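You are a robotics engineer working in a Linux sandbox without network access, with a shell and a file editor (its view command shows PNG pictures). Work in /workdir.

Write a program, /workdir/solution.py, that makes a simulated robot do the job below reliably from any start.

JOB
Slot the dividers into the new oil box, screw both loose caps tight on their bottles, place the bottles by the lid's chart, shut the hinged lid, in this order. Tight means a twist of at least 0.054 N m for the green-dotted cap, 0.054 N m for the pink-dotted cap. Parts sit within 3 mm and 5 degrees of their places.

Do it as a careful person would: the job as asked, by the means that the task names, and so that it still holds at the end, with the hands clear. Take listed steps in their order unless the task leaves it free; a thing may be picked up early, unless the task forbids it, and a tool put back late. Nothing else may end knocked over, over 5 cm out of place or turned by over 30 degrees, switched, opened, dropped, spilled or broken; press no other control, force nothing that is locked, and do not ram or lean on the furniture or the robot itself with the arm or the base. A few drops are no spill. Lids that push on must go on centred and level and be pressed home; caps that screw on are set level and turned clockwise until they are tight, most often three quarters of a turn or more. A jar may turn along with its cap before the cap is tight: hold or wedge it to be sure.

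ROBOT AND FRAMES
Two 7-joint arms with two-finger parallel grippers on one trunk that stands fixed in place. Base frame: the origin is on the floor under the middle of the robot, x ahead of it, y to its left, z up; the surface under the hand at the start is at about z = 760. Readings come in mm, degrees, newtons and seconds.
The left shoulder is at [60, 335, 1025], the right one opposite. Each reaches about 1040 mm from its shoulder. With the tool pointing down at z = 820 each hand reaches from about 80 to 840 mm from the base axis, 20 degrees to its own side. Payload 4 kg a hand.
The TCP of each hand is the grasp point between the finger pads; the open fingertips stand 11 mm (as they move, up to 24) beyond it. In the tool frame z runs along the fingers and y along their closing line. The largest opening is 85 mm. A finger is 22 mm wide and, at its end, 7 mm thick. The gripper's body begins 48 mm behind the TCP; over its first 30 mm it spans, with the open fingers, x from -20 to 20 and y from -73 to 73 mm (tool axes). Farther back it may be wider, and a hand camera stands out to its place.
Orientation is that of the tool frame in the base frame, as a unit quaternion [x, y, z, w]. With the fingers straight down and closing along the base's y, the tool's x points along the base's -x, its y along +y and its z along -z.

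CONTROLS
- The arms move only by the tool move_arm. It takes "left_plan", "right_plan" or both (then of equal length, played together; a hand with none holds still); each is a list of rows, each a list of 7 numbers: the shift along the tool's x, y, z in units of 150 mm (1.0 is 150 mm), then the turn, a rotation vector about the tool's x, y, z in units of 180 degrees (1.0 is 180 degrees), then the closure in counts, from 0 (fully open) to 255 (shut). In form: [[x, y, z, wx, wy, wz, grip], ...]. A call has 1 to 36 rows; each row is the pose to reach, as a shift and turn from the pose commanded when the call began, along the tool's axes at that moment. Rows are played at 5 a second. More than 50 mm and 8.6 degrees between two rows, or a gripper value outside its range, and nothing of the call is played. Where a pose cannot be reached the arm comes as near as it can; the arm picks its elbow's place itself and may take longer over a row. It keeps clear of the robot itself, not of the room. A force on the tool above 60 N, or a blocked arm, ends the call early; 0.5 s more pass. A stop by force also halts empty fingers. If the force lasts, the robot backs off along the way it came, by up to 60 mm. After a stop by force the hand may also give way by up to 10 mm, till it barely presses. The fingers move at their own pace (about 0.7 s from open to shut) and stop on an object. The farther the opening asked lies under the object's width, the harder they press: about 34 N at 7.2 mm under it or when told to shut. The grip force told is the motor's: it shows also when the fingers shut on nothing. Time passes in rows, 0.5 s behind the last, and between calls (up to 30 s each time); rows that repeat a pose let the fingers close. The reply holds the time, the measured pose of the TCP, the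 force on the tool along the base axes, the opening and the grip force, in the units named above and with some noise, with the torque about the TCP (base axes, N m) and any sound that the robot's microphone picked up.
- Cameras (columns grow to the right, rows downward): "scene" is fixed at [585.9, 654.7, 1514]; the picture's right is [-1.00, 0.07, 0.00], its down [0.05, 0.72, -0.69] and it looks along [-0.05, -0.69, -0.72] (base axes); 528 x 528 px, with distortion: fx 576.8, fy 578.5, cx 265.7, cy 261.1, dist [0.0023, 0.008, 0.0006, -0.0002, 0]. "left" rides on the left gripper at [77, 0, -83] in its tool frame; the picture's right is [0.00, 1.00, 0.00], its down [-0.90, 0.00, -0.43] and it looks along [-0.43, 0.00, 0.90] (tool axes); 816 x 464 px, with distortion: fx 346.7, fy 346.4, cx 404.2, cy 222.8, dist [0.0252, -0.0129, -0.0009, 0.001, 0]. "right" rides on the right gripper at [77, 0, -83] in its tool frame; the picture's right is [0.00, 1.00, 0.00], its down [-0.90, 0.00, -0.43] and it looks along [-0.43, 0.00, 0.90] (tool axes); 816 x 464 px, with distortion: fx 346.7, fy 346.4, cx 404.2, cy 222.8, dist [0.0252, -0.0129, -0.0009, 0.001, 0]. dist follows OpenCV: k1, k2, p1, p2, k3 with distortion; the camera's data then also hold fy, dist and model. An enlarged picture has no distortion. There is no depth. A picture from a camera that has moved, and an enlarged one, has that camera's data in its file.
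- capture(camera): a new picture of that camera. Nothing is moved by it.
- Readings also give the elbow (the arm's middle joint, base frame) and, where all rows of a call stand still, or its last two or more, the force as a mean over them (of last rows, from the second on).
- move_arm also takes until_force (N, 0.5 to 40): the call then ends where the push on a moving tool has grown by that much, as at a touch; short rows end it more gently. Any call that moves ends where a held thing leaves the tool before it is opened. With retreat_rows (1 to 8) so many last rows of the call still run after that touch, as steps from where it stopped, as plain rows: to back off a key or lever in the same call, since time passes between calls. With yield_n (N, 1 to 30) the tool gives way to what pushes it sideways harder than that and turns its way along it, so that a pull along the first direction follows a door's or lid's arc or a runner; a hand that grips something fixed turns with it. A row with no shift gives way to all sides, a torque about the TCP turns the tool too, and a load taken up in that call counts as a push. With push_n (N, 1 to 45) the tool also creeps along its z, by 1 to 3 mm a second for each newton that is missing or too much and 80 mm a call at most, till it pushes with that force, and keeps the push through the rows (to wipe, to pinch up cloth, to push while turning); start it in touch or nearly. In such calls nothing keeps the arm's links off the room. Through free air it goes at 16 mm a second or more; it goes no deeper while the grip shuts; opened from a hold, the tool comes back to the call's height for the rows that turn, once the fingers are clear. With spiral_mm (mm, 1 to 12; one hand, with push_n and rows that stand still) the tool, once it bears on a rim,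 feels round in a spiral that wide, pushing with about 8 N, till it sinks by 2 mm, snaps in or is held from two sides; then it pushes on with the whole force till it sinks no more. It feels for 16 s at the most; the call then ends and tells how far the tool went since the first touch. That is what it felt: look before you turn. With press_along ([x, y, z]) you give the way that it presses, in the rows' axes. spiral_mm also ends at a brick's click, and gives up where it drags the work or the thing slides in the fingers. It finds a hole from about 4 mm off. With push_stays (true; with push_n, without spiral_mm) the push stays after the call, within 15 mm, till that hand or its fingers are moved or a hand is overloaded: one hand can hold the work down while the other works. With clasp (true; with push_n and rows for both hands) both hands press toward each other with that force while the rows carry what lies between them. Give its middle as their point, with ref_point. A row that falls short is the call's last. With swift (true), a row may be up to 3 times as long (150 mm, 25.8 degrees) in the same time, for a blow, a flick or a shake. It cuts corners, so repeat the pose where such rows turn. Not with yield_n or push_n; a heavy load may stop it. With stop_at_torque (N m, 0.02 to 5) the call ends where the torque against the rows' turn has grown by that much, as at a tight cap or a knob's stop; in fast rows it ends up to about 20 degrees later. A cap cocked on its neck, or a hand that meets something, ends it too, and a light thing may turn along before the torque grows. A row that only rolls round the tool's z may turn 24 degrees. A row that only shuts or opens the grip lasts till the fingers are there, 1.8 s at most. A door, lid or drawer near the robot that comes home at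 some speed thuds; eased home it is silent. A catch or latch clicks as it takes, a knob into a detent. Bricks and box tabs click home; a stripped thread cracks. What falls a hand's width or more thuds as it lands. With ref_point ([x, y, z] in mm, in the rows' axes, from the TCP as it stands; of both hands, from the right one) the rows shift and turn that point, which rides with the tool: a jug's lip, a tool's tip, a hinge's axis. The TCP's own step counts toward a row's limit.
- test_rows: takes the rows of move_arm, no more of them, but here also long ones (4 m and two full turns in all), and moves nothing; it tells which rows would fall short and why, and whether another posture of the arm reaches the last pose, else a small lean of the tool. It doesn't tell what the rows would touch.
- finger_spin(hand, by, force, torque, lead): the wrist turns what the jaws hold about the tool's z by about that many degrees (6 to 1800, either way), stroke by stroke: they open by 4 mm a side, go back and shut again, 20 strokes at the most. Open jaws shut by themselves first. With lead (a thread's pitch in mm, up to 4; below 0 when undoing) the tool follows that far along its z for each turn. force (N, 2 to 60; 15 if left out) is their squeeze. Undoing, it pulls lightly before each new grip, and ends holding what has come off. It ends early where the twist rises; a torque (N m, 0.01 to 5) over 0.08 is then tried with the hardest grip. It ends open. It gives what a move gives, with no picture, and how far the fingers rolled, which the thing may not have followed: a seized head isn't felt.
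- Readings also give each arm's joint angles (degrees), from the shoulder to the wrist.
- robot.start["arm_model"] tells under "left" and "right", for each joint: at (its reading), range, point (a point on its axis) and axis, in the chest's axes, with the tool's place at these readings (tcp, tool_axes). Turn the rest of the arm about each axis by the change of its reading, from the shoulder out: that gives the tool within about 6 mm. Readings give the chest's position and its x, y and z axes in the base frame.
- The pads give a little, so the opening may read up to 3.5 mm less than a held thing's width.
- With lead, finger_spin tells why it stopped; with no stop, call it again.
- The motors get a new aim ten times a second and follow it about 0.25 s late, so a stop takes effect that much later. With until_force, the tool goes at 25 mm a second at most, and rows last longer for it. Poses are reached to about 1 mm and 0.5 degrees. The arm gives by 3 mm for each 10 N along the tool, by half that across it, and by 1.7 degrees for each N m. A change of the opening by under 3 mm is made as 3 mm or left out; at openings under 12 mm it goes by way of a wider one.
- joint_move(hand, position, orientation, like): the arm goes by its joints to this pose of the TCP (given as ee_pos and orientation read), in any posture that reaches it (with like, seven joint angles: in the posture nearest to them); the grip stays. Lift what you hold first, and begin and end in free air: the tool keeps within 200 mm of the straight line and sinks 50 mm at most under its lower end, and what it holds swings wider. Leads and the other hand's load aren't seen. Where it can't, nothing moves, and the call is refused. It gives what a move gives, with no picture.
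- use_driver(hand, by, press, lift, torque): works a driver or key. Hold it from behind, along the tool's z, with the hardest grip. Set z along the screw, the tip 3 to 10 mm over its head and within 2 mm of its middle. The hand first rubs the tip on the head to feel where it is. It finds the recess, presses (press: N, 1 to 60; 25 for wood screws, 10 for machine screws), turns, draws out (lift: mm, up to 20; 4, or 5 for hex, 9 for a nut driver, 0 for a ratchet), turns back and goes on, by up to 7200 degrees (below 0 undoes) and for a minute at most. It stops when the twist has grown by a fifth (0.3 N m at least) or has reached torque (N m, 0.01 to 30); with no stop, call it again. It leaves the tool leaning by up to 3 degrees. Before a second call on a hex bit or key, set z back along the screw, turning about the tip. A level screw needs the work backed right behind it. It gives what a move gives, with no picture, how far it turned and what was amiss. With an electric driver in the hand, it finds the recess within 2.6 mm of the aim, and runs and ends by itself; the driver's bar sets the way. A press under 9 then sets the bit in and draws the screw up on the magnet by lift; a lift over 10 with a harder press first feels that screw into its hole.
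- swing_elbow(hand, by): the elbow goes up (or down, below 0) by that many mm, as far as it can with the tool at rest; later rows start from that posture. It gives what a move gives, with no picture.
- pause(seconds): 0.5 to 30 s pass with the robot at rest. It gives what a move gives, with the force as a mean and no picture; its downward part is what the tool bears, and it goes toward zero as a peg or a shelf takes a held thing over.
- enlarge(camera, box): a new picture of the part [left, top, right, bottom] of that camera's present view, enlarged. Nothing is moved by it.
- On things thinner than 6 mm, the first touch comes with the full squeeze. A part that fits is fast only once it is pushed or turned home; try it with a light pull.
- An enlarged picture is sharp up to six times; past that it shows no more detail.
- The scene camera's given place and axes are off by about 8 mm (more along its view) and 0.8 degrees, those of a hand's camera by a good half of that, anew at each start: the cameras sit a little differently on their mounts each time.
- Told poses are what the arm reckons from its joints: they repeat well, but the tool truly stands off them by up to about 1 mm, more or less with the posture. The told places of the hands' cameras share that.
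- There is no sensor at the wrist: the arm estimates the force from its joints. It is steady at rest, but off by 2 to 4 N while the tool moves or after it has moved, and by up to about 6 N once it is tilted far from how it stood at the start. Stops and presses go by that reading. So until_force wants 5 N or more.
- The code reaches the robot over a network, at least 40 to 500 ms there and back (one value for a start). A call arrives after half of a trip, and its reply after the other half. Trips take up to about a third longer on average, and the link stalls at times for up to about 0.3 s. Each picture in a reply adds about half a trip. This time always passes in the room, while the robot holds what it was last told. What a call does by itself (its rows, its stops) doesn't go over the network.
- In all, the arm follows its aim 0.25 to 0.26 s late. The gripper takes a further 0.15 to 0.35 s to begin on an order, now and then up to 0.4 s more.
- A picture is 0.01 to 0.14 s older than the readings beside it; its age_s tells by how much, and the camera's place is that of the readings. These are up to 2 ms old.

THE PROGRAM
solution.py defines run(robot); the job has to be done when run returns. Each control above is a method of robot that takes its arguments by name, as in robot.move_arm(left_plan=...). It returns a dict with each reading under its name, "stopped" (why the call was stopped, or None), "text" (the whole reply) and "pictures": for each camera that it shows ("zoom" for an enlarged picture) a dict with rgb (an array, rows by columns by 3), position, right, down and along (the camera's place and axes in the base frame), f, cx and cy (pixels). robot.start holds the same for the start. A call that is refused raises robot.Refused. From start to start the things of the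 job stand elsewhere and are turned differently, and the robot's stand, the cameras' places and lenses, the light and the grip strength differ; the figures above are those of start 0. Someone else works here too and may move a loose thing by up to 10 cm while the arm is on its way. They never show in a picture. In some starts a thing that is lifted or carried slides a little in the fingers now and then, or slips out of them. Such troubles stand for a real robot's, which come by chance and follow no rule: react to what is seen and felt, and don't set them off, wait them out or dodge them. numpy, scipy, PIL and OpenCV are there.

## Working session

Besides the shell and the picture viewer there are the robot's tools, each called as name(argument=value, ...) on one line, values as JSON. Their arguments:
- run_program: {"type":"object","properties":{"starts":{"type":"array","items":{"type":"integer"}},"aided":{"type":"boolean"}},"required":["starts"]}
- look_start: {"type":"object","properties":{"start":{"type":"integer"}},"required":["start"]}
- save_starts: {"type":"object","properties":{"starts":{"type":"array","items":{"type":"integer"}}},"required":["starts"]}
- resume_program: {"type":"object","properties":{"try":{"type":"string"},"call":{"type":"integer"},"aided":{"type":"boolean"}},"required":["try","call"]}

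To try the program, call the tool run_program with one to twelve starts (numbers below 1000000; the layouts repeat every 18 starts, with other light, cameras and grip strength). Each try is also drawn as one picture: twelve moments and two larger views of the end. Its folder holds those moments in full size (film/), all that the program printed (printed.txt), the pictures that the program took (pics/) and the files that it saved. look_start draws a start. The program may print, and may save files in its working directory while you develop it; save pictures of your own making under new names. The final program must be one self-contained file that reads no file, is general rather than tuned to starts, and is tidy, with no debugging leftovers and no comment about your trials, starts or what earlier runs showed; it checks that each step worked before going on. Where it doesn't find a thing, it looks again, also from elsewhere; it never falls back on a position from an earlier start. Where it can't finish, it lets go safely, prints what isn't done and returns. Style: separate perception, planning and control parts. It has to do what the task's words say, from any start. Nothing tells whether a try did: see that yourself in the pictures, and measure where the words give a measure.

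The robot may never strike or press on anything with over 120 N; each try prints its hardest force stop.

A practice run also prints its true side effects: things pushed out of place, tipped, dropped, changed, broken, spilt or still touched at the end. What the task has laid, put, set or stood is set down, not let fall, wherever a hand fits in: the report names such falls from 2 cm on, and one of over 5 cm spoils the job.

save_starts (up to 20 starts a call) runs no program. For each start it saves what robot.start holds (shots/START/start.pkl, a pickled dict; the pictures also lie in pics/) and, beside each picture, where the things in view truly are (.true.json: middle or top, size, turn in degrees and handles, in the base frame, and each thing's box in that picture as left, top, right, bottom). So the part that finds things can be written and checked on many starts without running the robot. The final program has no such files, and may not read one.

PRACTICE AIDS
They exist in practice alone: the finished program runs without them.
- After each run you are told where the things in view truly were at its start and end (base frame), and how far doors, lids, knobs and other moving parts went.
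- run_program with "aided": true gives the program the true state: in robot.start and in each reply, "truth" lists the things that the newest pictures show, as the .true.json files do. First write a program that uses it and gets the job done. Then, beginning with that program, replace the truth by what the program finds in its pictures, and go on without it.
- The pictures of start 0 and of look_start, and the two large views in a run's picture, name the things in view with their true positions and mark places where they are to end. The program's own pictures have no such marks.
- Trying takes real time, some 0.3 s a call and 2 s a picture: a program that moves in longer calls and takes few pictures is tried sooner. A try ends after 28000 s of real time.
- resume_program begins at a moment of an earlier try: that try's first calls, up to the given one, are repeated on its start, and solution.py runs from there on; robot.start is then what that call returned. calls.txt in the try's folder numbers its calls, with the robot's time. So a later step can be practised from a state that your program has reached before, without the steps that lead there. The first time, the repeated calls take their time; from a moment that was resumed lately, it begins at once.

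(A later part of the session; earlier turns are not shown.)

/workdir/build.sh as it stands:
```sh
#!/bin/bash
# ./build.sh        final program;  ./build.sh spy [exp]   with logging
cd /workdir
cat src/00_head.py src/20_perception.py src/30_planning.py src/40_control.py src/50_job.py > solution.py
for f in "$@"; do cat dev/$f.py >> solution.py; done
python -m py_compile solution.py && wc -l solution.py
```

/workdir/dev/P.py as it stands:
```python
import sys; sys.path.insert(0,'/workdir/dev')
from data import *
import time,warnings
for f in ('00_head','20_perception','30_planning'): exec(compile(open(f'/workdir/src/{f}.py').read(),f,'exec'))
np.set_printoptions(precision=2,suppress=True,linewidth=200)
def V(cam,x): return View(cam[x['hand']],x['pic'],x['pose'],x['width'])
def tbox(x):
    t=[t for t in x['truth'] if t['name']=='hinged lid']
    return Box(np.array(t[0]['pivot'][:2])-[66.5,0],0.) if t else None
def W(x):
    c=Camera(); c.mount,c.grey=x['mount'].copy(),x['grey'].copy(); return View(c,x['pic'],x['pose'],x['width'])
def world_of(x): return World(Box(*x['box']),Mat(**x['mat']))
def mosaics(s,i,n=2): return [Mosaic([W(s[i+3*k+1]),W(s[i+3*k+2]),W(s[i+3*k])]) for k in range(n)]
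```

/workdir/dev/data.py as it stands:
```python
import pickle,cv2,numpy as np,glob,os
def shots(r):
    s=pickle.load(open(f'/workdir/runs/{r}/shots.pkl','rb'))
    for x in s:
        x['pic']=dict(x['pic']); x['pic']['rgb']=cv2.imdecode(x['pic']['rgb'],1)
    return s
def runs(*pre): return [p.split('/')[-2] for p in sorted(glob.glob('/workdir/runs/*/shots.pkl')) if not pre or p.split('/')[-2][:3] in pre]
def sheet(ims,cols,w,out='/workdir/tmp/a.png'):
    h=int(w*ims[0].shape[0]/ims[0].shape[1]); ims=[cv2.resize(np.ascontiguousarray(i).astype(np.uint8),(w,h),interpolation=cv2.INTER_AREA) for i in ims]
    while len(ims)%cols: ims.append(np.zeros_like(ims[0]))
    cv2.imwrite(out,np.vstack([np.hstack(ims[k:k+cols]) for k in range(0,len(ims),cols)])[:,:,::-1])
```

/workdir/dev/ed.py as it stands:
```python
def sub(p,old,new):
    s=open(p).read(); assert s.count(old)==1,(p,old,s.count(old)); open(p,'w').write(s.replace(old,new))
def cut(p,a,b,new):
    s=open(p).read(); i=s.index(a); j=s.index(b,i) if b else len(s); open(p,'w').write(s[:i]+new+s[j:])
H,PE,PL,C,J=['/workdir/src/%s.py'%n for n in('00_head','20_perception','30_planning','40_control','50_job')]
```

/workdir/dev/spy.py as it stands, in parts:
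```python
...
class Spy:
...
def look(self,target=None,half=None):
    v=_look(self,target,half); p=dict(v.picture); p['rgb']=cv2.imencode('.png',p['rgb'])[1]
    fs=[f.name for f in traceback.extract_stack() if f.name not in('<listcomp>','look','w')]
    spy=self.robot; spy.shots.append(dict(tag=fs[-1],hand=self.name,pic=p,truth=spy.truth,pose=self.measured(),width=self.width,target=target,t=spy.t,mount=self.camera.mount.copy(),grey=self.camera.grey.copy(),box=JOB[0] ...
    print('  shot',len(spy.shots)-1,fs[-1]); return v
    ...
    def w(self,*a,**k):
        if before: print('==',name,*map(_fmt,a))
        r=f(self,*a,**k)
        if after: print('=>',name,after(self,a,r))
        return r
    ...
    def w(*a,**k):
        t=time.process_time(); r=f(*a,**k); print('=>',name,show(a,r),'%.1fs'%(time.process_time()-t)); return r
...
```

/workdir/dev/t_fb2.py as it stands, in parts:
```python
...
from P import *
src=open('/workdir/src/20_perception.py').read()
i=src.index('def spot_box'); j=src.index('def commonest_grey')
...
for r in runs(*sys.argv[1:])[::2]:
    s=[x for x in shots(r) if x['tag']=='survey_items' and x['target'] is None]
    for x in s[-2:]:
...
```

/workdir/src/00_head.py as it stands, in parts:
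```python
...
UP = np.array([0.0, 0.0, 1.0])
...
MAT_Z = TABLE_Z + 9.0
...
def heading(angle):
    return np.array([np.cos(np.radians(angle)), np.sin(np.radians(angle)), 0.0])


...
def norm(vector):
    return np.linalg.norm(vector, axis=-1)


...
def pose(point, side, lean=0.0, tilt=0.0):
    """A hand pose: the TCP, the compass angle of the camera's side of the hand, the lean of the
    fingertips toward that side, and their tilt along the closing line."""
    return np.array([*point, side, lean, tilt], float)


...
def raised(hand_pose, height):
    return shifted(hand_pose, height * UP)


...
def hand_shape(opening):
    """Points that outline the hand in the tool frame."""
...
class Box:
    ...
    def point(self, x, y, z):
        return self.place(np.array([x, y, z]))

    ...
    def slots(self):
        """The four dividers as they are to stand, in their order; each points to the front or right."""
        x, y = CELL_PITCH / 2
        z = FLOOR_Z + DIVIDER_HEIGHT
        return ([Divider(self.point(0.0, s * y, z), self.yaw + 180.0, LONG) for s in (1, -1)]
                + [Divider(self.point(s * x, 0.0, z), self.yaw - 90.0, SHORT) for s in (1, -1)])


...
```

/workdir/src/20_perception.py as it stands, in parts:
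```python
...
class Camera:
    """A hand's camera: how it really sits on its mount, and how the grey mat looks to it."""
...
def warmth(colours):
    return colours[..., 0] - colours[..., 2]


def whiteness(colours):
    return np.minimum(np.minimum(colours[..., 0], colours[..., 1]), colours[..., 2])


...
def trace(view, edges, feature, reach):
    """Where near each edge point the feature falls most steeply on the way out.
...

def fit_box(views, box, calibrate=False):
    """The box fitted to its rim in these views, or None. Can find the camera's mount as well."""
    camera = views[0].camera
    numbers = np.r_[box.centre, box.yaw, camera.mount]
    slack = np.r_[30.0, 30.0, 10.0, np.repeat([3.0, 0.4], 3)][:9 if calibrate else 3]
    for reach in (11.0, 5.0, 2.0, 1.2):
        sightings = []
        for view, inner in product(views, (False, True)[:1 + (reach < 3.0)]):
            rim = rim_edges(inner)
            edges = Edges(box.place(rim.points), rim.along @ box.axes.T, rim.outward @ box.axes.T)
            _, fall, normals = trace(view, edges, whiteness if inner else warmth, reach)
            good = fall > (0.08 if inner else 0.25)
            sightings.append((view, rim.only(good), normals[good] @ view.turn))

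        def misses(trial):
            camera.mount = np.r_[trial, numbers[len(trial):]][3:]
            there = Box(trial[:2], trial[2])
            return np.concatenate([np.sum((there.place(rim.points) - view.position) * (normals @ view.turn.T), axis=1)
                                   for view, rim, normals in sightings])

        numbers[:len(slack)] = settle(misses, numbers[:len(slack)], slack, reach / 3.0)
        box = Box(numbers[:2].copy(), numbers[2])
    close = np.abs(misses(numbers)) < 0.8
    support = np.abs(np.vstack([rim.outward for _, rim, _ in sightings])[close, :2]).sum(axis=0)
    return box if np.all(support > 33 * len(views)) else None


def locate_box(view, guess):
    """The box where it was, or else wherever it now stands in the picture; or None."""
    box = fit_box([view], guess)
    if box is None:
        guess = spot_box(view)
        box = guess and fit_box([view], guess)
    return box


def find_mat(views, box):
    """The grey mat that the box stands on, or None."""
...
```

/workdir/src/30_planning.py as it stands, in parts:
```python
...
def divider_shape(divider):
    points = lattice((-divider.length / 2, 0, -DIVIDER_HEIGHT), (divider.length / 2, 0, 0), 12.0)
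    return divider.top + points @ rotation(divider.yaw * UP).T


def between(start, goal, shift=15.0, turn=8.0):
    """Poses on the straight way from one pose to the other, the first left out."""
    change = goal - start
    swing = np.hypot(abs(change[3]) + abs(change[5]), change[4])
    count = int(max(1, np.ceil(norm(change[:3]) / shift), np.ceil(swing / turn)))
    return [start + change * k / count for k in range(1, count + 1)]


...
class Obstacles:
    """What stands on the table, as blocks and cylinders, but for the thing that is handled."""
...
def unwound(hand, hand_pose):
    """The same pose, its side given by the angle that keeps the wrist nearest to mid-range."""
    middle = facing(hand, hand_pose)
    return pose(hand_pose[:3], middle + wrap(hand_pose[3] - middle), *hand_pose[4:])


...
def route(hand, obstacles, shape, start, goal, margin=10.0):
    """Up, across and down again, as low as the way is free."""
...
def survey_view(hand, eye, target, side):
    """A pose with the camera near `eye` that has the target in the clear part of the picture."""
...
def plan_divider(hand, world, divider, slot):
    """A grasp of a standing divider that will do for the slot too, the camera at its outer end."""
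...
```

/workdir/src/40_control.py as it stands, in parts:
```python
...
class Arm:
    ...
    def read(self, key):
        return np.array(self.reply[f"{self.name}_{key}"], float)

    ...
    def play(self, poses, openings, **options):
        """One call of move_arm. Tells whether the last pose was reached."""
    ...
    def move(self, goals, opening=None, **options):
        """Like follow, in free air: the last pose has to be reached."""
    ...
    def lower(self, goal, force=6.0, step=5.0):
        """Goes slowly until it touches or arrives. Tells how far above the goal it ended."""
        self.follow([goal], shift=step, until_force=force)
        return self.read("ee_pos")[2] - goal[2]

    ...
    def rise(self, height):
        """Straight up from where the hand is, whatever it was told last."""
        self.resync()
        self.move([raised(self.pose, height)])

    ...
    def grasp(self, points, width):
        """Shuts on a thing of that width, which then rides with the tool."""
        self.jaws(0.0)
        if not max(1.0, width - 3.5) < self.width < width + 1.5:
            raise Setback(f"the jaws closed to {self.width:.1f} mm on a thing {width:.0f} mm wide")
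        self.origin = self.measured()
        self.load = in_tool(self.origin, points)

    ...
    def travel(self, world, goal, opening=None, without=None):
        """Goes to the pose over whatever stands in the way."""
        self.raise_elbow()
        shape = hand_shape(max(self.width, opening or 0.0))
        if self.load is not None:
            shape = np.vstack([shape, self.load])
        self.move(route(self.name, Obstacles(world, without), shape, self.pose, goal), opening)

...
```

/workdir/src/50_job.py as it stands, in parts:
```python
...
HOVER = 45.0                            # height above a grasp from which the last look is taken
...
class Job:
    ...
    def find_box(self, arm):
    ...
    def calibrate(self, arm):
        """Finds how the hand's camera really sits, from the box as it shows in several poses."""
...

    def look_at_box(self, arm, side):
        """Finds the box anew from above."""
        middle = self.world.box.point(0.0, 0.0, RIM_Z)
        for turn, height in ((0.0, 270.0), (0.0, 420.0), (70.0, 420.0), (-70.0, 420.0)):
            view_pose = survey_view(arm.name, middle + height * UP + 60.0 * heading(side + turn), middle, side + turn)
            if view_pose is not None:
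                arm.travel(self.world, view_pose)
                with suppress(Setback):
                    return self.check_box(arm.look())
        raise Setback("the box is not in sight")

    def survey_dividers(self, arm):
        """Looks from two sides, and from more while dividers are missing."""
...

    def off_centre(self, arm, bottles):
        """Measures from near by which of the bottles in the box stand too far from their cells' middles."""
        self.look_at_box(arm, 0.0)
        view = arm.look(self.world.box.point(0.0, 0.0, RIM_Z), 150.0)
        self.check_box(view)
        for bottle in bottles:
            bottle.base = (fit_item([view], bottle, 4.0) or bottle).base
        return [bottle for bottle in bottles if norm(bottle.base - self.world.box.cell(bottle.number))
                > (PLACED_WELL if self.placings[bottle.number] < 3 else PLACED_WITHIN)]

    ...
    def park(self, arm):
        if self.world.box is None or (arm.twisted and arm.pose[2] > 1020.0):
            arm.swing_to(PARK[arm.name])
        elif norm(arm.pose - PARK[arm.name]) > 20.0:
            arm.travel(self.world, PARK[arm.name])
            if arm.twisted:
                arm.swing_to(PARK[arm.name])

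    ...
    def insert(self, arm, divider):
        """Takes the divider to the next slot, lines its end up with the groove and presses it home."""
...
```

View /workdir/tmp/a.png

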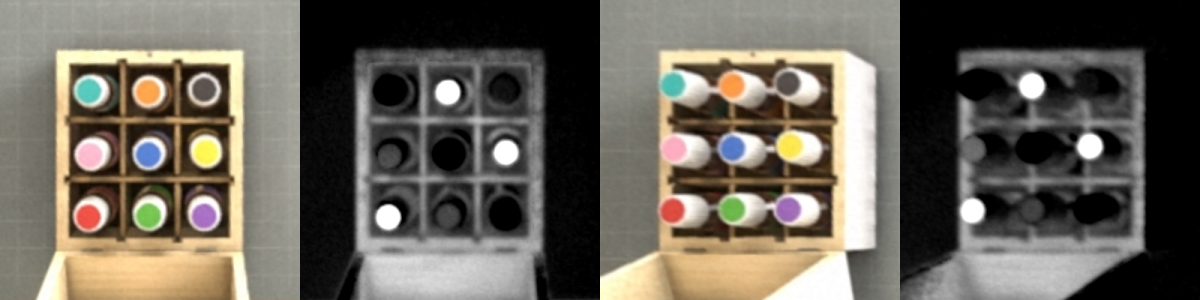

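```bash
cd /workdir/dev; cat t_cal.py; cat > t_sup.py <<'E'
import sys
from P import *
src=open('/workdir/src/20_perception.py').read()
i=src.index('def fit_box'); j=src.index('def locate_box')
exec(src[i:j].replace("    return box if np.all","    DBG.append(support/len(views))\n    return box if np.all"))
DBG=[]
from collections import defaultdict
res=defaultdict(list)
for r in runs(*sys.argv[1:]):
    s=shots(r); cam={}
    for h in('left','right'):
        xs=[x for x in s if x['tag']=='calibrate' and x['hand']==h]
        if not xs: continue
        c=cam[h]=Camera(); c.grey=[y['grey'] for y in s if y['hand']==h][-1]
        f=fit_box([V(cam,x) for x in xs],Box(*xs[0]['box']),True); res['cal'].append((DBG[-1].min(),*((f.centre-tbox(xs[0]).centre) if f else (np.nan,np.nan))))
    for x in s:
        if x['tag'] in('insert','survey_items','look_at_box','off_centre') and (x['target'] is None or x['tag']=='off_centre') and x['truth']:
            t=tbox(x)
            if t is None: continue
            f=fit_box([V(cam,x)],Box(*x['box'])); res[x['tag']+x['hand'][0]].append((DBG[-1].min(),*( (f.centre-t.centre) if f else (np.nan,np.nan))))
for k,v in res.items():
    v=np.array(v); print(k,len(v),'support',np.sort(v[:,0])[:8].round(),np.median(v[:,0]).round(),'err mean',np.nanmean(v[:,1:],0),'sd',np.nanstd(v[:,1:],0),'max',np.nanmax(np.abs(v[:,1:]),0))
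E
python t_sup.py 020 021; cat > /tmp/e1.py <<'E'
import sys; sys.path.insert(0,'/workdir/dev')
from ed import *
sub(PE,"""            _, fall, normals = trace(view, edges, whiteness if inner else warmth, reach)
            good = fall > (0.08 if inner else 0.25)
""","""            over_mat = np.sum((view.position - edges.points) * edges.outward, axis=1, keepdims=True) < 0.0
            feature = whiteness if inner else lambda colours: warmth(colours) + over_mat * whiteness(colours)
            _, fall, normals = trace(view, edges, feature, reach)
            good = fall > (0.08 if inner else 0.17)
""")
E
python /tmp/e1.py; python t_sup.py 020 021
```

```text
from t_items import *
import P
def recal(s,hand,sel=None):
    xs=[x for x in s if x['tag']=='calibrate' and x['hand']==hand][:6]
    if len(xs)<4: return None
    later=[x for x in s if x['hand']==hand and x['tag'] not in('calibrate','find_box')]
    c=Camera(); c.grey=later[0]['grey'] if later else None
    if c.grey is None: return None
    vs=[View(c,x['pic'],x['pose'],x['width']) for x in xs]
    b=fit_box(vs,Box(*xs[0]['box']),True); return c,b,vs
def close_bias(s,hand,c):
    out=[]
    for x in s:
        if x['hand']!=hand: continue
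        v=View(c,x['pic'],x['pose'],x['width']); A=axes(x['pose'])
        if x['tag']=='look_closely' and abs(x['pose'][4])<5:
            T=[t for t in titems(x) if not t[2] and norm((t[1]-x['target'])[:2])<8]
            if T:
                k,cc=T[0][:2]; g=MAT_Z if cc[2]-HEIGHT[k]/2>765 else TABLE_Z
                it=Item(k,np.r_[cc[:2],g],UP); f=fit_item([v],it,6.)
                if f: out.append([*((f.base-it.base)@A)[:2],x['pose'][3]])
        if x['tag']=='take_divider':
            t=min([t for t in x['truth'] if 'divider' in t['name']],key=lambda t:norm(np.array(t['centre'])-x['pose'][:3]))
            d=Divider(np.r_[t['centre'][:2],801.],t['yaw'],max(t['size'])); f=fit_divider([v],[d],5.)
            if f: out.append([*((f.top-d.top)@A)[:2],x['pose'][3]])
    return np.array(out)
if __name__=='__main__':
  print([t for t in shots('018_start0')[1]['truth'] if 'lid' in t['name']])
  for r in runs('017','018'):
    s=shots(r)[:140]
    if r=='017_start207': continue
    for hand in ('right','left'):
        row=[]
        for half in ((66,61.5),):
            P.BOX_HALF[:]=half; q=recal(s,hand)
            if not q: continue
            b=close_bias(s,hand,q[0]); row.append("%s %s %s"%(q[0].mount.round(1),(q[1].centre-tbox(s[2]).centre).round(1),(b[:,:2].mean(0).round(1),len(b)) if len(b) else ''))
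        print(r[-6:],hand[0],*row)
cal 22 support [49. 56. 58. 60. 60. 60. 60. 60.] 61.0 err mean [ 0.17 -0.06] sd [0.66 0.46] max [1.28 1.07]
look_at_boxr 21 support [60. 63. 64. 64. 65. 67. 67. 69.] 72.0 err mean [-0.24 -0.19] sd [0.67 0.35] max [1.56 0.81]
insertr 41 support [35. 35. 38. 41. 41. 41. 41. 41.] 52.0 err mean [ 0.32 -0.4 ] sd [0.61 0.46] max [1.73 1.3 ]
survey_itemsl 344 support [40. 42. 42. 43. 43. 44. 44. 44.] 76.0 err mean [0.54 0.73] sd [0.87 0.69] max [2.61 1.99]
look_at_boxl 103 support [22. 41. 44. 44. 44. 44. 44. 44.] 75.0 err mean [0.39 0.06] sd [0.79 0.54] max [1.85 1.2 ]
off_centrel 9 support [72. 72. 73. 75. 75. 75. 77. 77.] 75.0 err mean [ 0.16 -0.1 ] sd [0.91 0.47] max [1.54 1.09]
cal 22 support [57. 58. 59. 60. 60. 60. 60. 61.] 61.0 err mean [ 0.17 -0.04] sd [0.65 0.46] max [1.25 1.08]
look_at_boxr 21 support [60. 64. 64. 64. 65. 67. 67. 69.] 72.0 err mean [-0.24 -0.17] sd [0.68 0.36] max [1.58 0.79]
insertr 41 support [38. 38. 40. 41. 41. 41. 41. 41.] 53.0 err mean [ 0.32 -0.39] sd [0.61 0.46] max [1.78 1.28]
survey_itemsl 344 support [43. 55. 59. 59. 61. 62. 63. 64.] 76.0 err mean [0.49 0.72] sd [0.83 0.65] max [2.35 1.94]
look_at_boxl 103 support [58. 59. 59. 61. 62. 62. 65. 65.] 77.0 err mean [0.35 0.08] sd [0.77 0.54] max [1.78 1.21]
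off_centrel 9 support [72. 74. 74. 75. 75. 75. 77. 77.] 75.0 err mean [ 0.14 -0.09] sd [0.91 0.46] max [1.52 1.03]
```

```bash
cd /workdir/dev; cat exp.py | head -30; python - <<'E'
from P import *
x=shots('021_start300')[16]
for t in x['truth']:
    if 'divider' in t['name']: print(t); break
print([t['name'] for t in x['truth']])
E
grep -B3 -A6 "left the tool" ../runs/01[2458]*/printed.txt | grep "TRUE.*divider\|left the tool" | cut -c1-140
```

```text
def run(robot):
    spy=Spy(robot); a=Arm(spy,'right'); a.opening=0.; a.load=np.zeros((1,3))
    import builtins
    P=builtins.print
    def show(tag):
        T={t['name']+str(i):t for i,t in enumerate(spy.truth)}
        d=[t for t in spy.truth if t['name']=='long divider' and t['centre'][1]>-100]; l=[t for t in spy.truth if t['name']=='hinged lid']
        P('##',tag,a.read('ee_pos'),'F',a.read('force'),'T',a.read('wrist_torque'),d[0]['centre'],d[0]['tilt'],d[0]['yaw'],l[0]['pivot'] if l else None,(a.reply['stopped'] or '')[:120])
    home=pose((590.3,-1.7,861.6),a.pose[3])
    for off in [(0,0),(.8,0),(-.8,0),(1.4,0),(-1.4,0),(2.2,0),(-2.2,0),(0,1.5),(0,-1.5),(0,2.6),(0,-2.6),(0,0)]:
        h=shifted(home,[*off,0]); a.move([h]); a.move([raised(h,-3)]); t0=a.read('wrist_torque')
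        a.follow([raised(h,-22)],shift=2.5,until_force=6.); show(off)
        a.reply=spy.pause(seconds=.5); P('##    dT',(a.read('wrist_torque')-t0).round(2),a.read('force'))
        a.move([raised(a.pose,861.6-a.pose[2])])
    for off in [(2.5,0),(-2.5,0),(2,2.5)]:
        h=shifted(home,[*off,0]); a.move([h]); a.follow([raised(h,-22)],shift=2.5,until_force=6.); show(off)
        a.play([a.pose]*2,[0.,0.],push_n=5.,spiral_mm=4.); show('spiral'); P('##',a.reply['text'][:400].replace('\n',' '))
        a.rise(861.6-a.read('ee_pos')[2]); show('up')
    P(' '*1900)
{'name': 'long divider', 'centre': [710.0, -215.0, 785.0], 'size': [122.0, 3.0, 32.0], 'yaw': -90.0, 'tilt': 0, 'foot_top_z': [769.0, 801.0]}
['long divider', 'short divider', 'long divider', 'short divider', 'patchouli oil bottle', 'lime oil bottle', 'clove oil bottle', 'jasmine oil bottle', 'chamomile oil bottle', 'rose oil bottle', 'pepper oil bottle', 'mandarin oil bottle', 'juniper oil bottle', 'green-dotted cap', 'pink-dotted cap', 'hinged lid']
../runs/012_start0/printed.txt:  r move 8  [571.4, -164.3, 874.5] 90 -0 0 F [0.7, 1.7, 1.0] w 0.0 26 J [6, 42, -21, 81, 16, 60, 60] t 79.2 [
../runs/012_start9/printed.txt:  r move 17  [559.3, -65.0, 920.7] 90 -0 -0 F [3.1, -0.8, -0.4] w 0.0 31 J [36, 41, 16, 72, -11, 69, 70] t 45
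../runs/014_start9/printed.txt-      TRUE short divider [461.0, -65.0, 807.0] -90.0 180
../runs/014_start9/printed.txt:  r move 7  [480.5, 12.9, 872.8] -90 0 0 F [3.8, -1.6, 0.2] w 0.0 35 J [67, 49, 53, 82, -40, 69, -99] t 117.9
../runs/014_start9/printed.txt-      TRUE short divider [453.0, -64.0, 780.0] -84.0 90
../runs/015_start0/printed.txt:  l move 4  [593.9, 164.3, 889.3] -15 18 -0 F [0.3, -0.7, -1.8] w 0.0 27 J [33, 33, 23, 98, -22, 35, 16] t 57
../runs/015_start100/printed.txt:  l move 4  [483.4, 81.1, 887.9] -30 -0 0 F [-0.7, 2.1, 0.1] w 0.0 18 J [31, 34, 1, 91, -1, 56, 0] t 248.5 
../runs/018_start0/printed.txt:  r 48 move 4  [660.3, -215.9, 862.8] 90 0 0 F [2.6, 0.3, -0.9] w 0.0 28 J [4, 51, -15, 63, 13, 68, 71] t 96.
```

```bash
cd /workdir/dev; cat > exp.py <<'E'

def quick_ready(job):
    job.park(job.left)
    views=[job.find_box(job.right)]; views+=job.calibrate(job.right); job.world.mat=find_mat(views,job.world.box)
def drop_divider(job,d,slot,rng,path):
    arm=job.right; w=job.world
    up=plan_divider(arm.name,w,d,slot)
    arm.travel(w,raised(up,HOVER),24.); arm.move([raised(up,18.)]); arm.lower(up); arm.grasp(divider_shape(d),3.)
    goal=unwound('right',pose(slot.top+25*heading(slot.yaw)+73*UP,slot.yaw,up[4]))
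    way=[arm.pose,raised(arm.pose,50.)]+route('right',Obstacles(w,d),np.vstack([hand_shape(12.),arm.load]),raised(arm.pose,50.),goal)
    way=[p for a,b in zip(way,way[1:]) for p in between(a,b,12.,4.)]
    s=np.cumsum([0]+[norm((b-a)[:3]) for a,b in zip(way,way[1:])])+12; k=int(np.searchsorted(s,path)); way=way[:k+6]
    arm.load=None; arm.play(way,[0. if i<max(k-2,0) else 16. for i in range(len(way))])
    w.dividers.remove(d); arm.rise(40.)
def experiment(spy):
    job=Job(spy); w=job.world; quick_ready(job); job.survey_dividers(job.right)
    rng=np.random.default_rng(int(abs(spy.start['right_ee_pos'][0]*10)))
    for n,d in enumerate(list(w.dividers)):
        path=rng.uniform(20,190); print('## drop',path); drop_divider(job,d,w.box.slots()[n],rng,path)
        middle = w.box.point(-10.0, -150.0, MAT_Z + 15.0)
        for x, y in ((-130.0, -190.0), (110.0, -190.0), (-10.0, -60.0)):
            v=survey_view('right', w.box.point(x, y, MAT_Z + 360.0), middle, 90.0)
            if v is not None: job.right.travel(w,v,0.); job.right.look(middle,190.)
        print('##',[(t['name'][0],t['centre'],t['yaw'],t['tilt']) for t in spy.truth if 'divider' in t['name']])
E
cd ..; ./build.sh spy exp
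```

```text
1962 solution.py
```

run_program(starts=[320,321,322,323], aided=true)

```text
start 320: the program ran to its end; ended at 185 s after 98 calls; force stops 0; side effects: none; picture: runs/022_start320/film.png
truly, at the start (base frame, mm): long divider middle [710.0, -165.0, 785.0], turned -90.0 degrees; short divider middle [610.0, -165.0, 785.0], turned -90.0 degrees; long divider middle [660.0, -165.0, 785.0], turned -90.0 degrees; short divider middle [560.0, -165.0, 785.0], turned -90.0 degrees; patchouli oil bottle middle [650.0, 213.0, 799.0], turned -115.0 degrees; lime oil bottle middle [576.0, 131.0, 797.0], turned 20.0 degrees; clove oil bottle middle [710.0, 155.0, 799.0], turned -91.0 degrees; jasmine oil bottle middle [672.0, 347.0, 773.0], turned 0.0 degrees; chamomile oil bottle middle [650.0, 267.0, 799.0], turned -67.0 degrees; rose oil bottle middle [590.0, 209.0, 797.0], turned -80.0 degrees; pepper oil bottle middle [667.0, 141.0, 799.0], turned -120.0 degrees; mandarin oil bottle middle [590.0, 271.0, 799.0], turned -106.0 degrees; juniper oil bottle middle [710.0, 209.0, 799.0], turned -69.0 degrees; green-dotted cap middle [496.0, 99.0, 778.0], turned 149.0 degrees; pink-dotted cap middle [533.0, 209.0, 778.0], turned -90.0 degrees; hinged lid middle [753.0, 30.0, 868.0], turned to 108.0 degrees (shut 0.0, open 108.0)
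truly, at the end (base frame, mm): long divider middle [680.0, -130.0, 776.0], turned -86.0 degrees; short divider middle [610.0, -166.0, 785.0], turned -90.0 degrees; long divider middle [660.0, -166.0, 785.0], turned -90.0 degrees; short divider middle [560.0, -166.0, 785.0], turned -90.0 degrees; patchouli oil bottle middle [650.0, 213.0, 799.0], turned -115.0 degrees; lime oil bottle middle [576.0, 131.0, 797.0], turned 20.0 degrees; clove oil bottle middle [710.0, 155.0, 799.0], turned -91.0 degrees; jasmine oil bottle middle [672.0, 347.0, 773.0], turned 0.0 degrees; chamomile oil bottle middle [650.0, 267.0, 799.0], turned -67.0 degrees; rose oil bottle middle [590.0, 209.0, 797.0], turned -80.0 degrees; pepper oil bottle middle [667.0, 141.0, 799.0], turned -120.0 degrees; mandarin oil bottle middle [590.0, 271.0, 799.0], turned -106.0 degrees; juniper oil bottle middle [710.0, 209.0, 799.0], turned -69.0 degrees; green-dotted cap middle [496.0, 99.0, 778.0], turned 149.0 degrees; pink-dotted cap middle [533.0, 209.0, 778.0], turned -90.0 degrees; hinged lid middle [753.0, 30.0, 868.0], turned to 108.0 degrees (shut 0.0, open 108.0)
truly, parts that move: hinged lid turns from 0 (shut) to 108 (open) degrees: 108 at the start, 108 to 108 on the way, 108 at the end
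                                                                                                                                                                                                                                                                                                                                                                                                                                                                                                                                                                                                                                                                                                                                                                                                                                                                                                                                                                                                                                                                                                                                                                                                                                                                                                                                                                                                                                                                                                                                                                                                                                                                                                                                                                                                                                                                                                                                                                                                                                                                                                                                                                                                                                                                                                                                                                                                                                                                                                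                                                                                 
END t 184.8 cpu 4

start 321: the program ran to its end; ended at 182 s after 98 calls; force stops 0; side effects: none; picture: runs/022_start321/film.png
truly, at the start (base frame, mm): long divider middle [610.0, -215.0, 785.0], turned -90.0 degrees; short divider middle [510.0, -215.0, 785.0], turned -90.0 degrees; long divider middle [560.0, -215.0, 785.0], turned -90.0 degrees; short divider middle [460.0, -215.0, 785.0], turned -90.0 degrees; patchouli oil bottle middle [550.0, 163.0, 799.0], turned -115.0 degrees; lime oil bottle middle [490.0, 105.0, 797.0], turned -78.0 degrees; clove oil bottle middle [609.0, 85.0, 799.0], turned -1.0 degrees; jasmine oil bottle middle [607.0, 297.0, 790.0], turned -179.0 degrees; chamomile oil bottle middle [556.0, 304.0, 790.0], turned 178.0 degrees; rose oil bottle middle [490.0, 159.0, 797.0], turned -80.0 degrees; pepper oil bottle middle [550.0, 101.0, 799.0], turned -93.0 degrees; mandarin oil bottle middle [449.0, 227.0, 799.0], turned -150.0 degrees; juniper oil bottle middle [617.0, 179.0, 799.0], turned 21.0 degrees; green-dotted cap middle [375.0, 88.0, 770.0], turned 80.0 degrees; pink-dotted cap middle [433.0, 159.0, 778.0], turned -90.0 degrees; hinged lid middle [653.0, -20.0, 868.0], turned to 108.0 degrees (shut 0.0, open 108.0)
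truly, at the end (base frame, mm): long divider middle [561.0, -151.0, 778.0], turned -62.0 degrees; short divider middle [508.0, -158.0, 779.0], turned -89.0 degrees; long divider middle [528.0, -156.0, 777.0], turned -62.0 degrees; short divider middle [489.0, -142.0, 785.0], turned -88.0 degrees; patchouli oil bottle middle [550.0, 163.0, 799.0], turned -115.0 degrees; lime oil bottle middle [490.0, 105.0, 797.0], turned -78.0 degrees; clove oil bottle middle [609.0, 85.0, 799.0], turned -1.0 degrees; jasmine oil bottle middle [607.0, 297.0, 790.0], turned -179.0 degrees; chamomile oil bottle middle [556.0, 304.0, 790.0], turned 178.0 degrees; rose oil bottle middle [490.0, 159.0, 797.0], turned -80.0 degrees; pepper oil bottle middle [550.0, 101.0, 799.0], turned -93.0 degrees; mandarin oil bottle middle [449.0, 227.0, 799.0], turned -150.0 degrees; juniper oil bottle middle [617.0, 179.0, 799.0], turned 21.0 degrees; green-dotted cap middle [375.0, 88.0, 770.0], turned 80.0 degrees; pink-dotted cap middle [433.0, 159.0, 778.0], turned -90.0 degrees; hinged lid middle [652.0, -20.0, 868.0], turned to 108.0 degrees (shut 0.0, open 108.0)
truly, parts that move: hinged lid turns from 0 (shut) to 108 (open) degrees: 108 at the start, 108 to 108 on the way, 108 at the end
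                                                                                                                                                                                                                                                                                                                                                                                                                                                                                                                                                                                                                                                                                                                                                                                                                                                                                                                                                                                                                                                                                                                                                                                                                                                                                                                                                                                                                                                                                                                                                                                                                                                                                                                                                                                                                                                                                                                                                                                                                                                                                                                                                                                                                                                                                                                                                                                                                                                                                                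                                                                                 
END t 181.1 cpu 5

start 322: the program ran to its end; ended at 181 s after 98 calls; force stops 0; side effects: none; picture: runs/022_start322/film.png
truly, at the start (base frame, mm): long divider middle [610.0, -215.0, 785.0], turned -90.0 degrees; short divider middle [510.0, -215.0, 785.0], turned -90.0 degrees; long divider middle [560.0, -215.0, 785.0], turned -90.0 degrees; short divider middle [460.0, -215.0, 785.0], turned -90.0 degrees; patchouli oil bottle middle [553.0, 145.0, 799.0], turned 27.0 degrees; lime oil bottle middle [454.0, 101.0, 797.0], turned 180.0 degrees; clove oil bottle middle [610.0, 105.0, 799.0], turned -91.0 degrees; jasmine oil bottle middle [637.0, 337.0, 790.0], turned -25.0 degrees; chamomile oil bottle middle [587.0, 302.0, 790.0], turned -52.0 degrees; rose oil bottle middle [490.0, 159.0, 797.0], turned -80.0 degrees; pepper oil bottle middle [550.0, 101.0, 799.0], turned -93.0 degrees; mandarin oil bottle middle [469.0, 216.0, 799.0], turned 93.0 degrees; juniper oil bottle middle [610.0, 159.0, 799.0], turned -69.0 degrees; green-dotted cap middle [415.0, 78.0, 778.0], turned -42.0 degrees; pink-dotted cap middle [424.0, 184.0, 778.0], turned 54.0 degrees; hinged lid middle [653.0, -20.0, 868.0], turned to 108.0 degrees (shut 0.0, open 108.0)
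truly, at the end (base frame, mm): long divider middle [610.0, -215.0, 785.0], turned -90.0 degrees; short divider middle [541.0, -179.0, 777.0], turned -91.0 degrees; long divider middle [529.0, -119.0, 770.0], turned -20.0 degrees; short divider middle [441.0, -215.0, 776.0], turned -90.0 degrees; patchouli oil bottle middle [553.0, 145.0, 799.0], turned 27.0 degrees; lime oil bottle middle [454.0, 101.0, 797.0], turned 180.0 degrees; clove oil bottle middle [610.0, 105.0, 799.0], turned -91.0 degrees; jasmine oil bottle middle [637.0, 337.0, 790.0], turned -25.0 degrees; chamomile oil bottle middle [587.0, 302.0, 790.0], turned -52.0 degrees; rose oil bottle middle [490.0, 159.0, 797.0], turned -80.0 degrees; pepper oil bottle middle [550.0, 101.0, 799.0], turned -93.0 degrees; mandarin oil bottle middle [469.0, 216.0, 799.0], turned 93.0 degrees; juniper oil bottle middle [610.0, 159.0, 799.0], turned -69.0 degrees; green-dotted cap middle [415.0, 78.0, 778.0], turned -42.0 degrees; pink-dotted cap middle [424.0, 184.0, 778.0], turned 54.0 degrees; hinged lid middle [653.0, -20.0, 868.0], turned to 108.0 degrees (shut 0.0, open 108.0)
truly, parts that move: hinged lid turns from 0 (shut) to 108 (open) degrees: 108 at the start, 108 to 108 on the way, 108 at the end
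                                                                                                                                                                                                                                                                                                                                                                                                                                                                                                                                                                                                                                                                                                                                                                                                                                                                                                                                                                                                                                                                                                                                                                                                                                                                                                                                                                                                                                                                                                                                                                                                                                                                                                                                                                                                                                                                                                                                                                                                                                                                                                                                                                                                                                                                                                                                                                                                                                                                                                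                                                                                 
END t 180.3 cpu 4

start 323: the program ran to its end; ended at 145 s after 97 calls; force stops 0; side effects: none; picture: runs/022_start323/film.png
truly, at the start (base frame, mm): long divider middle [710.0, -215.0, 785.0], turned -90.0 degrees; short divider middle [610.0, -215.0, 785.0], turned -90.0 degrees; long divider middle [660.0, -215.0, 785.0], turned -90.0 degrees; short divider middle [560.0, -215.0, 785.0], turned -90.0 degrees; patchouli oil bottle middle [637.0, 145.0, 799.0], turned 110.0 degrees; lime oil bottle middle [590.0, 105.0, 797.0], turned -78.0 degrees; clove oil bottle middle [725.0, 107.0, 799.0], turned -100.0 degrees; jasmine oil bottle middle [735.0, 228.0, 799.0], turned 16.0 degrees; chamomile oil bottle middle [693.0, 225.0, 799.0], turned -84.0 degrees; rose oil bottle middle [590.0, 159.0, 797.0], turned -80.0 degrees; pepper oil bottle middle [650.0, 101.0, 799.0], turned -93.0 degrees; mandarin oil bottle middle [562.0, 298.0, 773.0], turned 2.0 degrees; juniper oil bottle middle [735.0, 156.0, 799.0], turned 83.0 degrees; green-dotted cap middle [477.0, 63.0, 770.0], turned -87.0 degrees; pink-dotted cap middle [544.0, 148.0, 778.0], turned -138.0 degrees; hinged lid middle [753.0, -20.0, 868.0], turned to 108.0 degrees (shut 0.0, open 108.0)
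truly, at the end (base frame, mm): long divider middle [710.0, -214.0, 785.0], turned -90.0 degrees; short divider middle [610.0, -215.0, 785.0], turned -90.0 degrees; long divider middle [660.0, -215.0, 785.0], turned -90.0 degrees; short divider middle [572.0, -183.0, 785.0], turned -90.0 degrees; patchouli oil bottle middle [637.0, 145.0, 799.0], turned 110.0 degrees; lime oil bottle middle [590.0, 105.0, 797.0], turned -78.0 degrees; clove oil bottle middle [725.0, 107.0, 799.0], turned -100.0 degrees; jasmine oil bottle middle [735.0, 228.0, 799.0], turned 16.0 degrees; chamomile oil bottle middle [693.0, 225.0, 799.0], turned -84.0 degrees; rose oil bottle middle [590.0, 159.0, 797.0], turned -80.0 degrees; pepper oil bottle middle [650.0, 101.0, 799.0], turned -93.0 degrees; mandarin oil bottle middle [562.0, 298.0, 773.0], turned 2.0 degrees; juniper oil bottle middle [735.0, 156.0, 799.0], turned 83.0 degrees; green-dotted cap middle [477.0, 63.0, 770.0], turned -87.0 degrees; pink-dotted cap middle [544.0, 148.0, 778.0], turned -138.0 degrees; hinged lid middle [752.0, -20.0, 868.0], turned to 108.0 degrees (shut 0.0, open 108.0)
truly, parts that move: hinged lid turns from 0 (shut) to 108 (open) degrees: 108 at the start, 108 to 108 on the way, 108 at the end
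                                                                                                                                                                                                                                                                                                                                                                                                                                                                                                                                                                                                                                                                                                                                                                                                                                                                                                                                                                                                                                                                                                                                                                                                                                                                                                                                                                                                                                                                                                                                                                                                                                                                                                                                                                                                                                                                                                                                                                                                                                                                                                                                                                                                                                                                                                                                                                                                                                                                                                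                                                                                 
END t 144.9 cpu 5
```

```bash
cd /workdir; for d in runs/022*; do echo $d; grep "^## drop\|Error" $d/printed.txt | cut -c9-13 | tr '\n' ' '; grep "^## \[" $d/printed.txt | tail -1; done; cd dev; python - <<'E'
from P import *
ims=[]
for r in runs('022'):
    s=[x for x in shots(r) if x['tag']=='experiment']; ims+=[x['pic']['rgb'] for x in s[-3:-1]]
sheet(ims,2,620)
E
```

```text
runs/022_start320
121.5 79.72 106.9 41.57 ## [('l', [680.0, -130.0, 776.0], -86.0, 69), ('s', [610.0, -166.0, 785.0], -90.0, 180), ('l', [660.0, -166.0, 785.0], -90.0, 0), ('s', [560.0, -166.0, 785.0], -90.0, 180)]
runs/022_start321
159.9 143.0 147.1 166.9 ## [('l', [561.0, -151.0, 778.0], -62.0, 87), ('s', [508.0, -158.0, 779.0], -89.0, 87), ('l', [528.0, -156.0, 777.0], -62.0, 91), ('s', [489.0, -142.0, 785.0], -88.0, 165)]
runs/022_start322
70.03 169.2 104.3 83.62 ## [('l', [610.0, -215.0, 785.0], -90.0, 0), ('s', [541.0, -179.0, 777.0], -91.0, 105), ('l', [529.0, -119.0, 770.0], -20.0, 90), ('s', [441.0, -215.0, 776.0], -90.0, 68)]
runs/022_start323
82.33 100.1 25.69 120.5 ## [('l', [710.0, -214.0, 785.0], -90.0, 0), ('s', [610.0, -215.0, 785.0], -90.0, 180), ('l', [660.0, -215.0, 785.0], -90.0, 0), ('s', [572.0, -183.0, 785.0], -90.0, 180)]
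```

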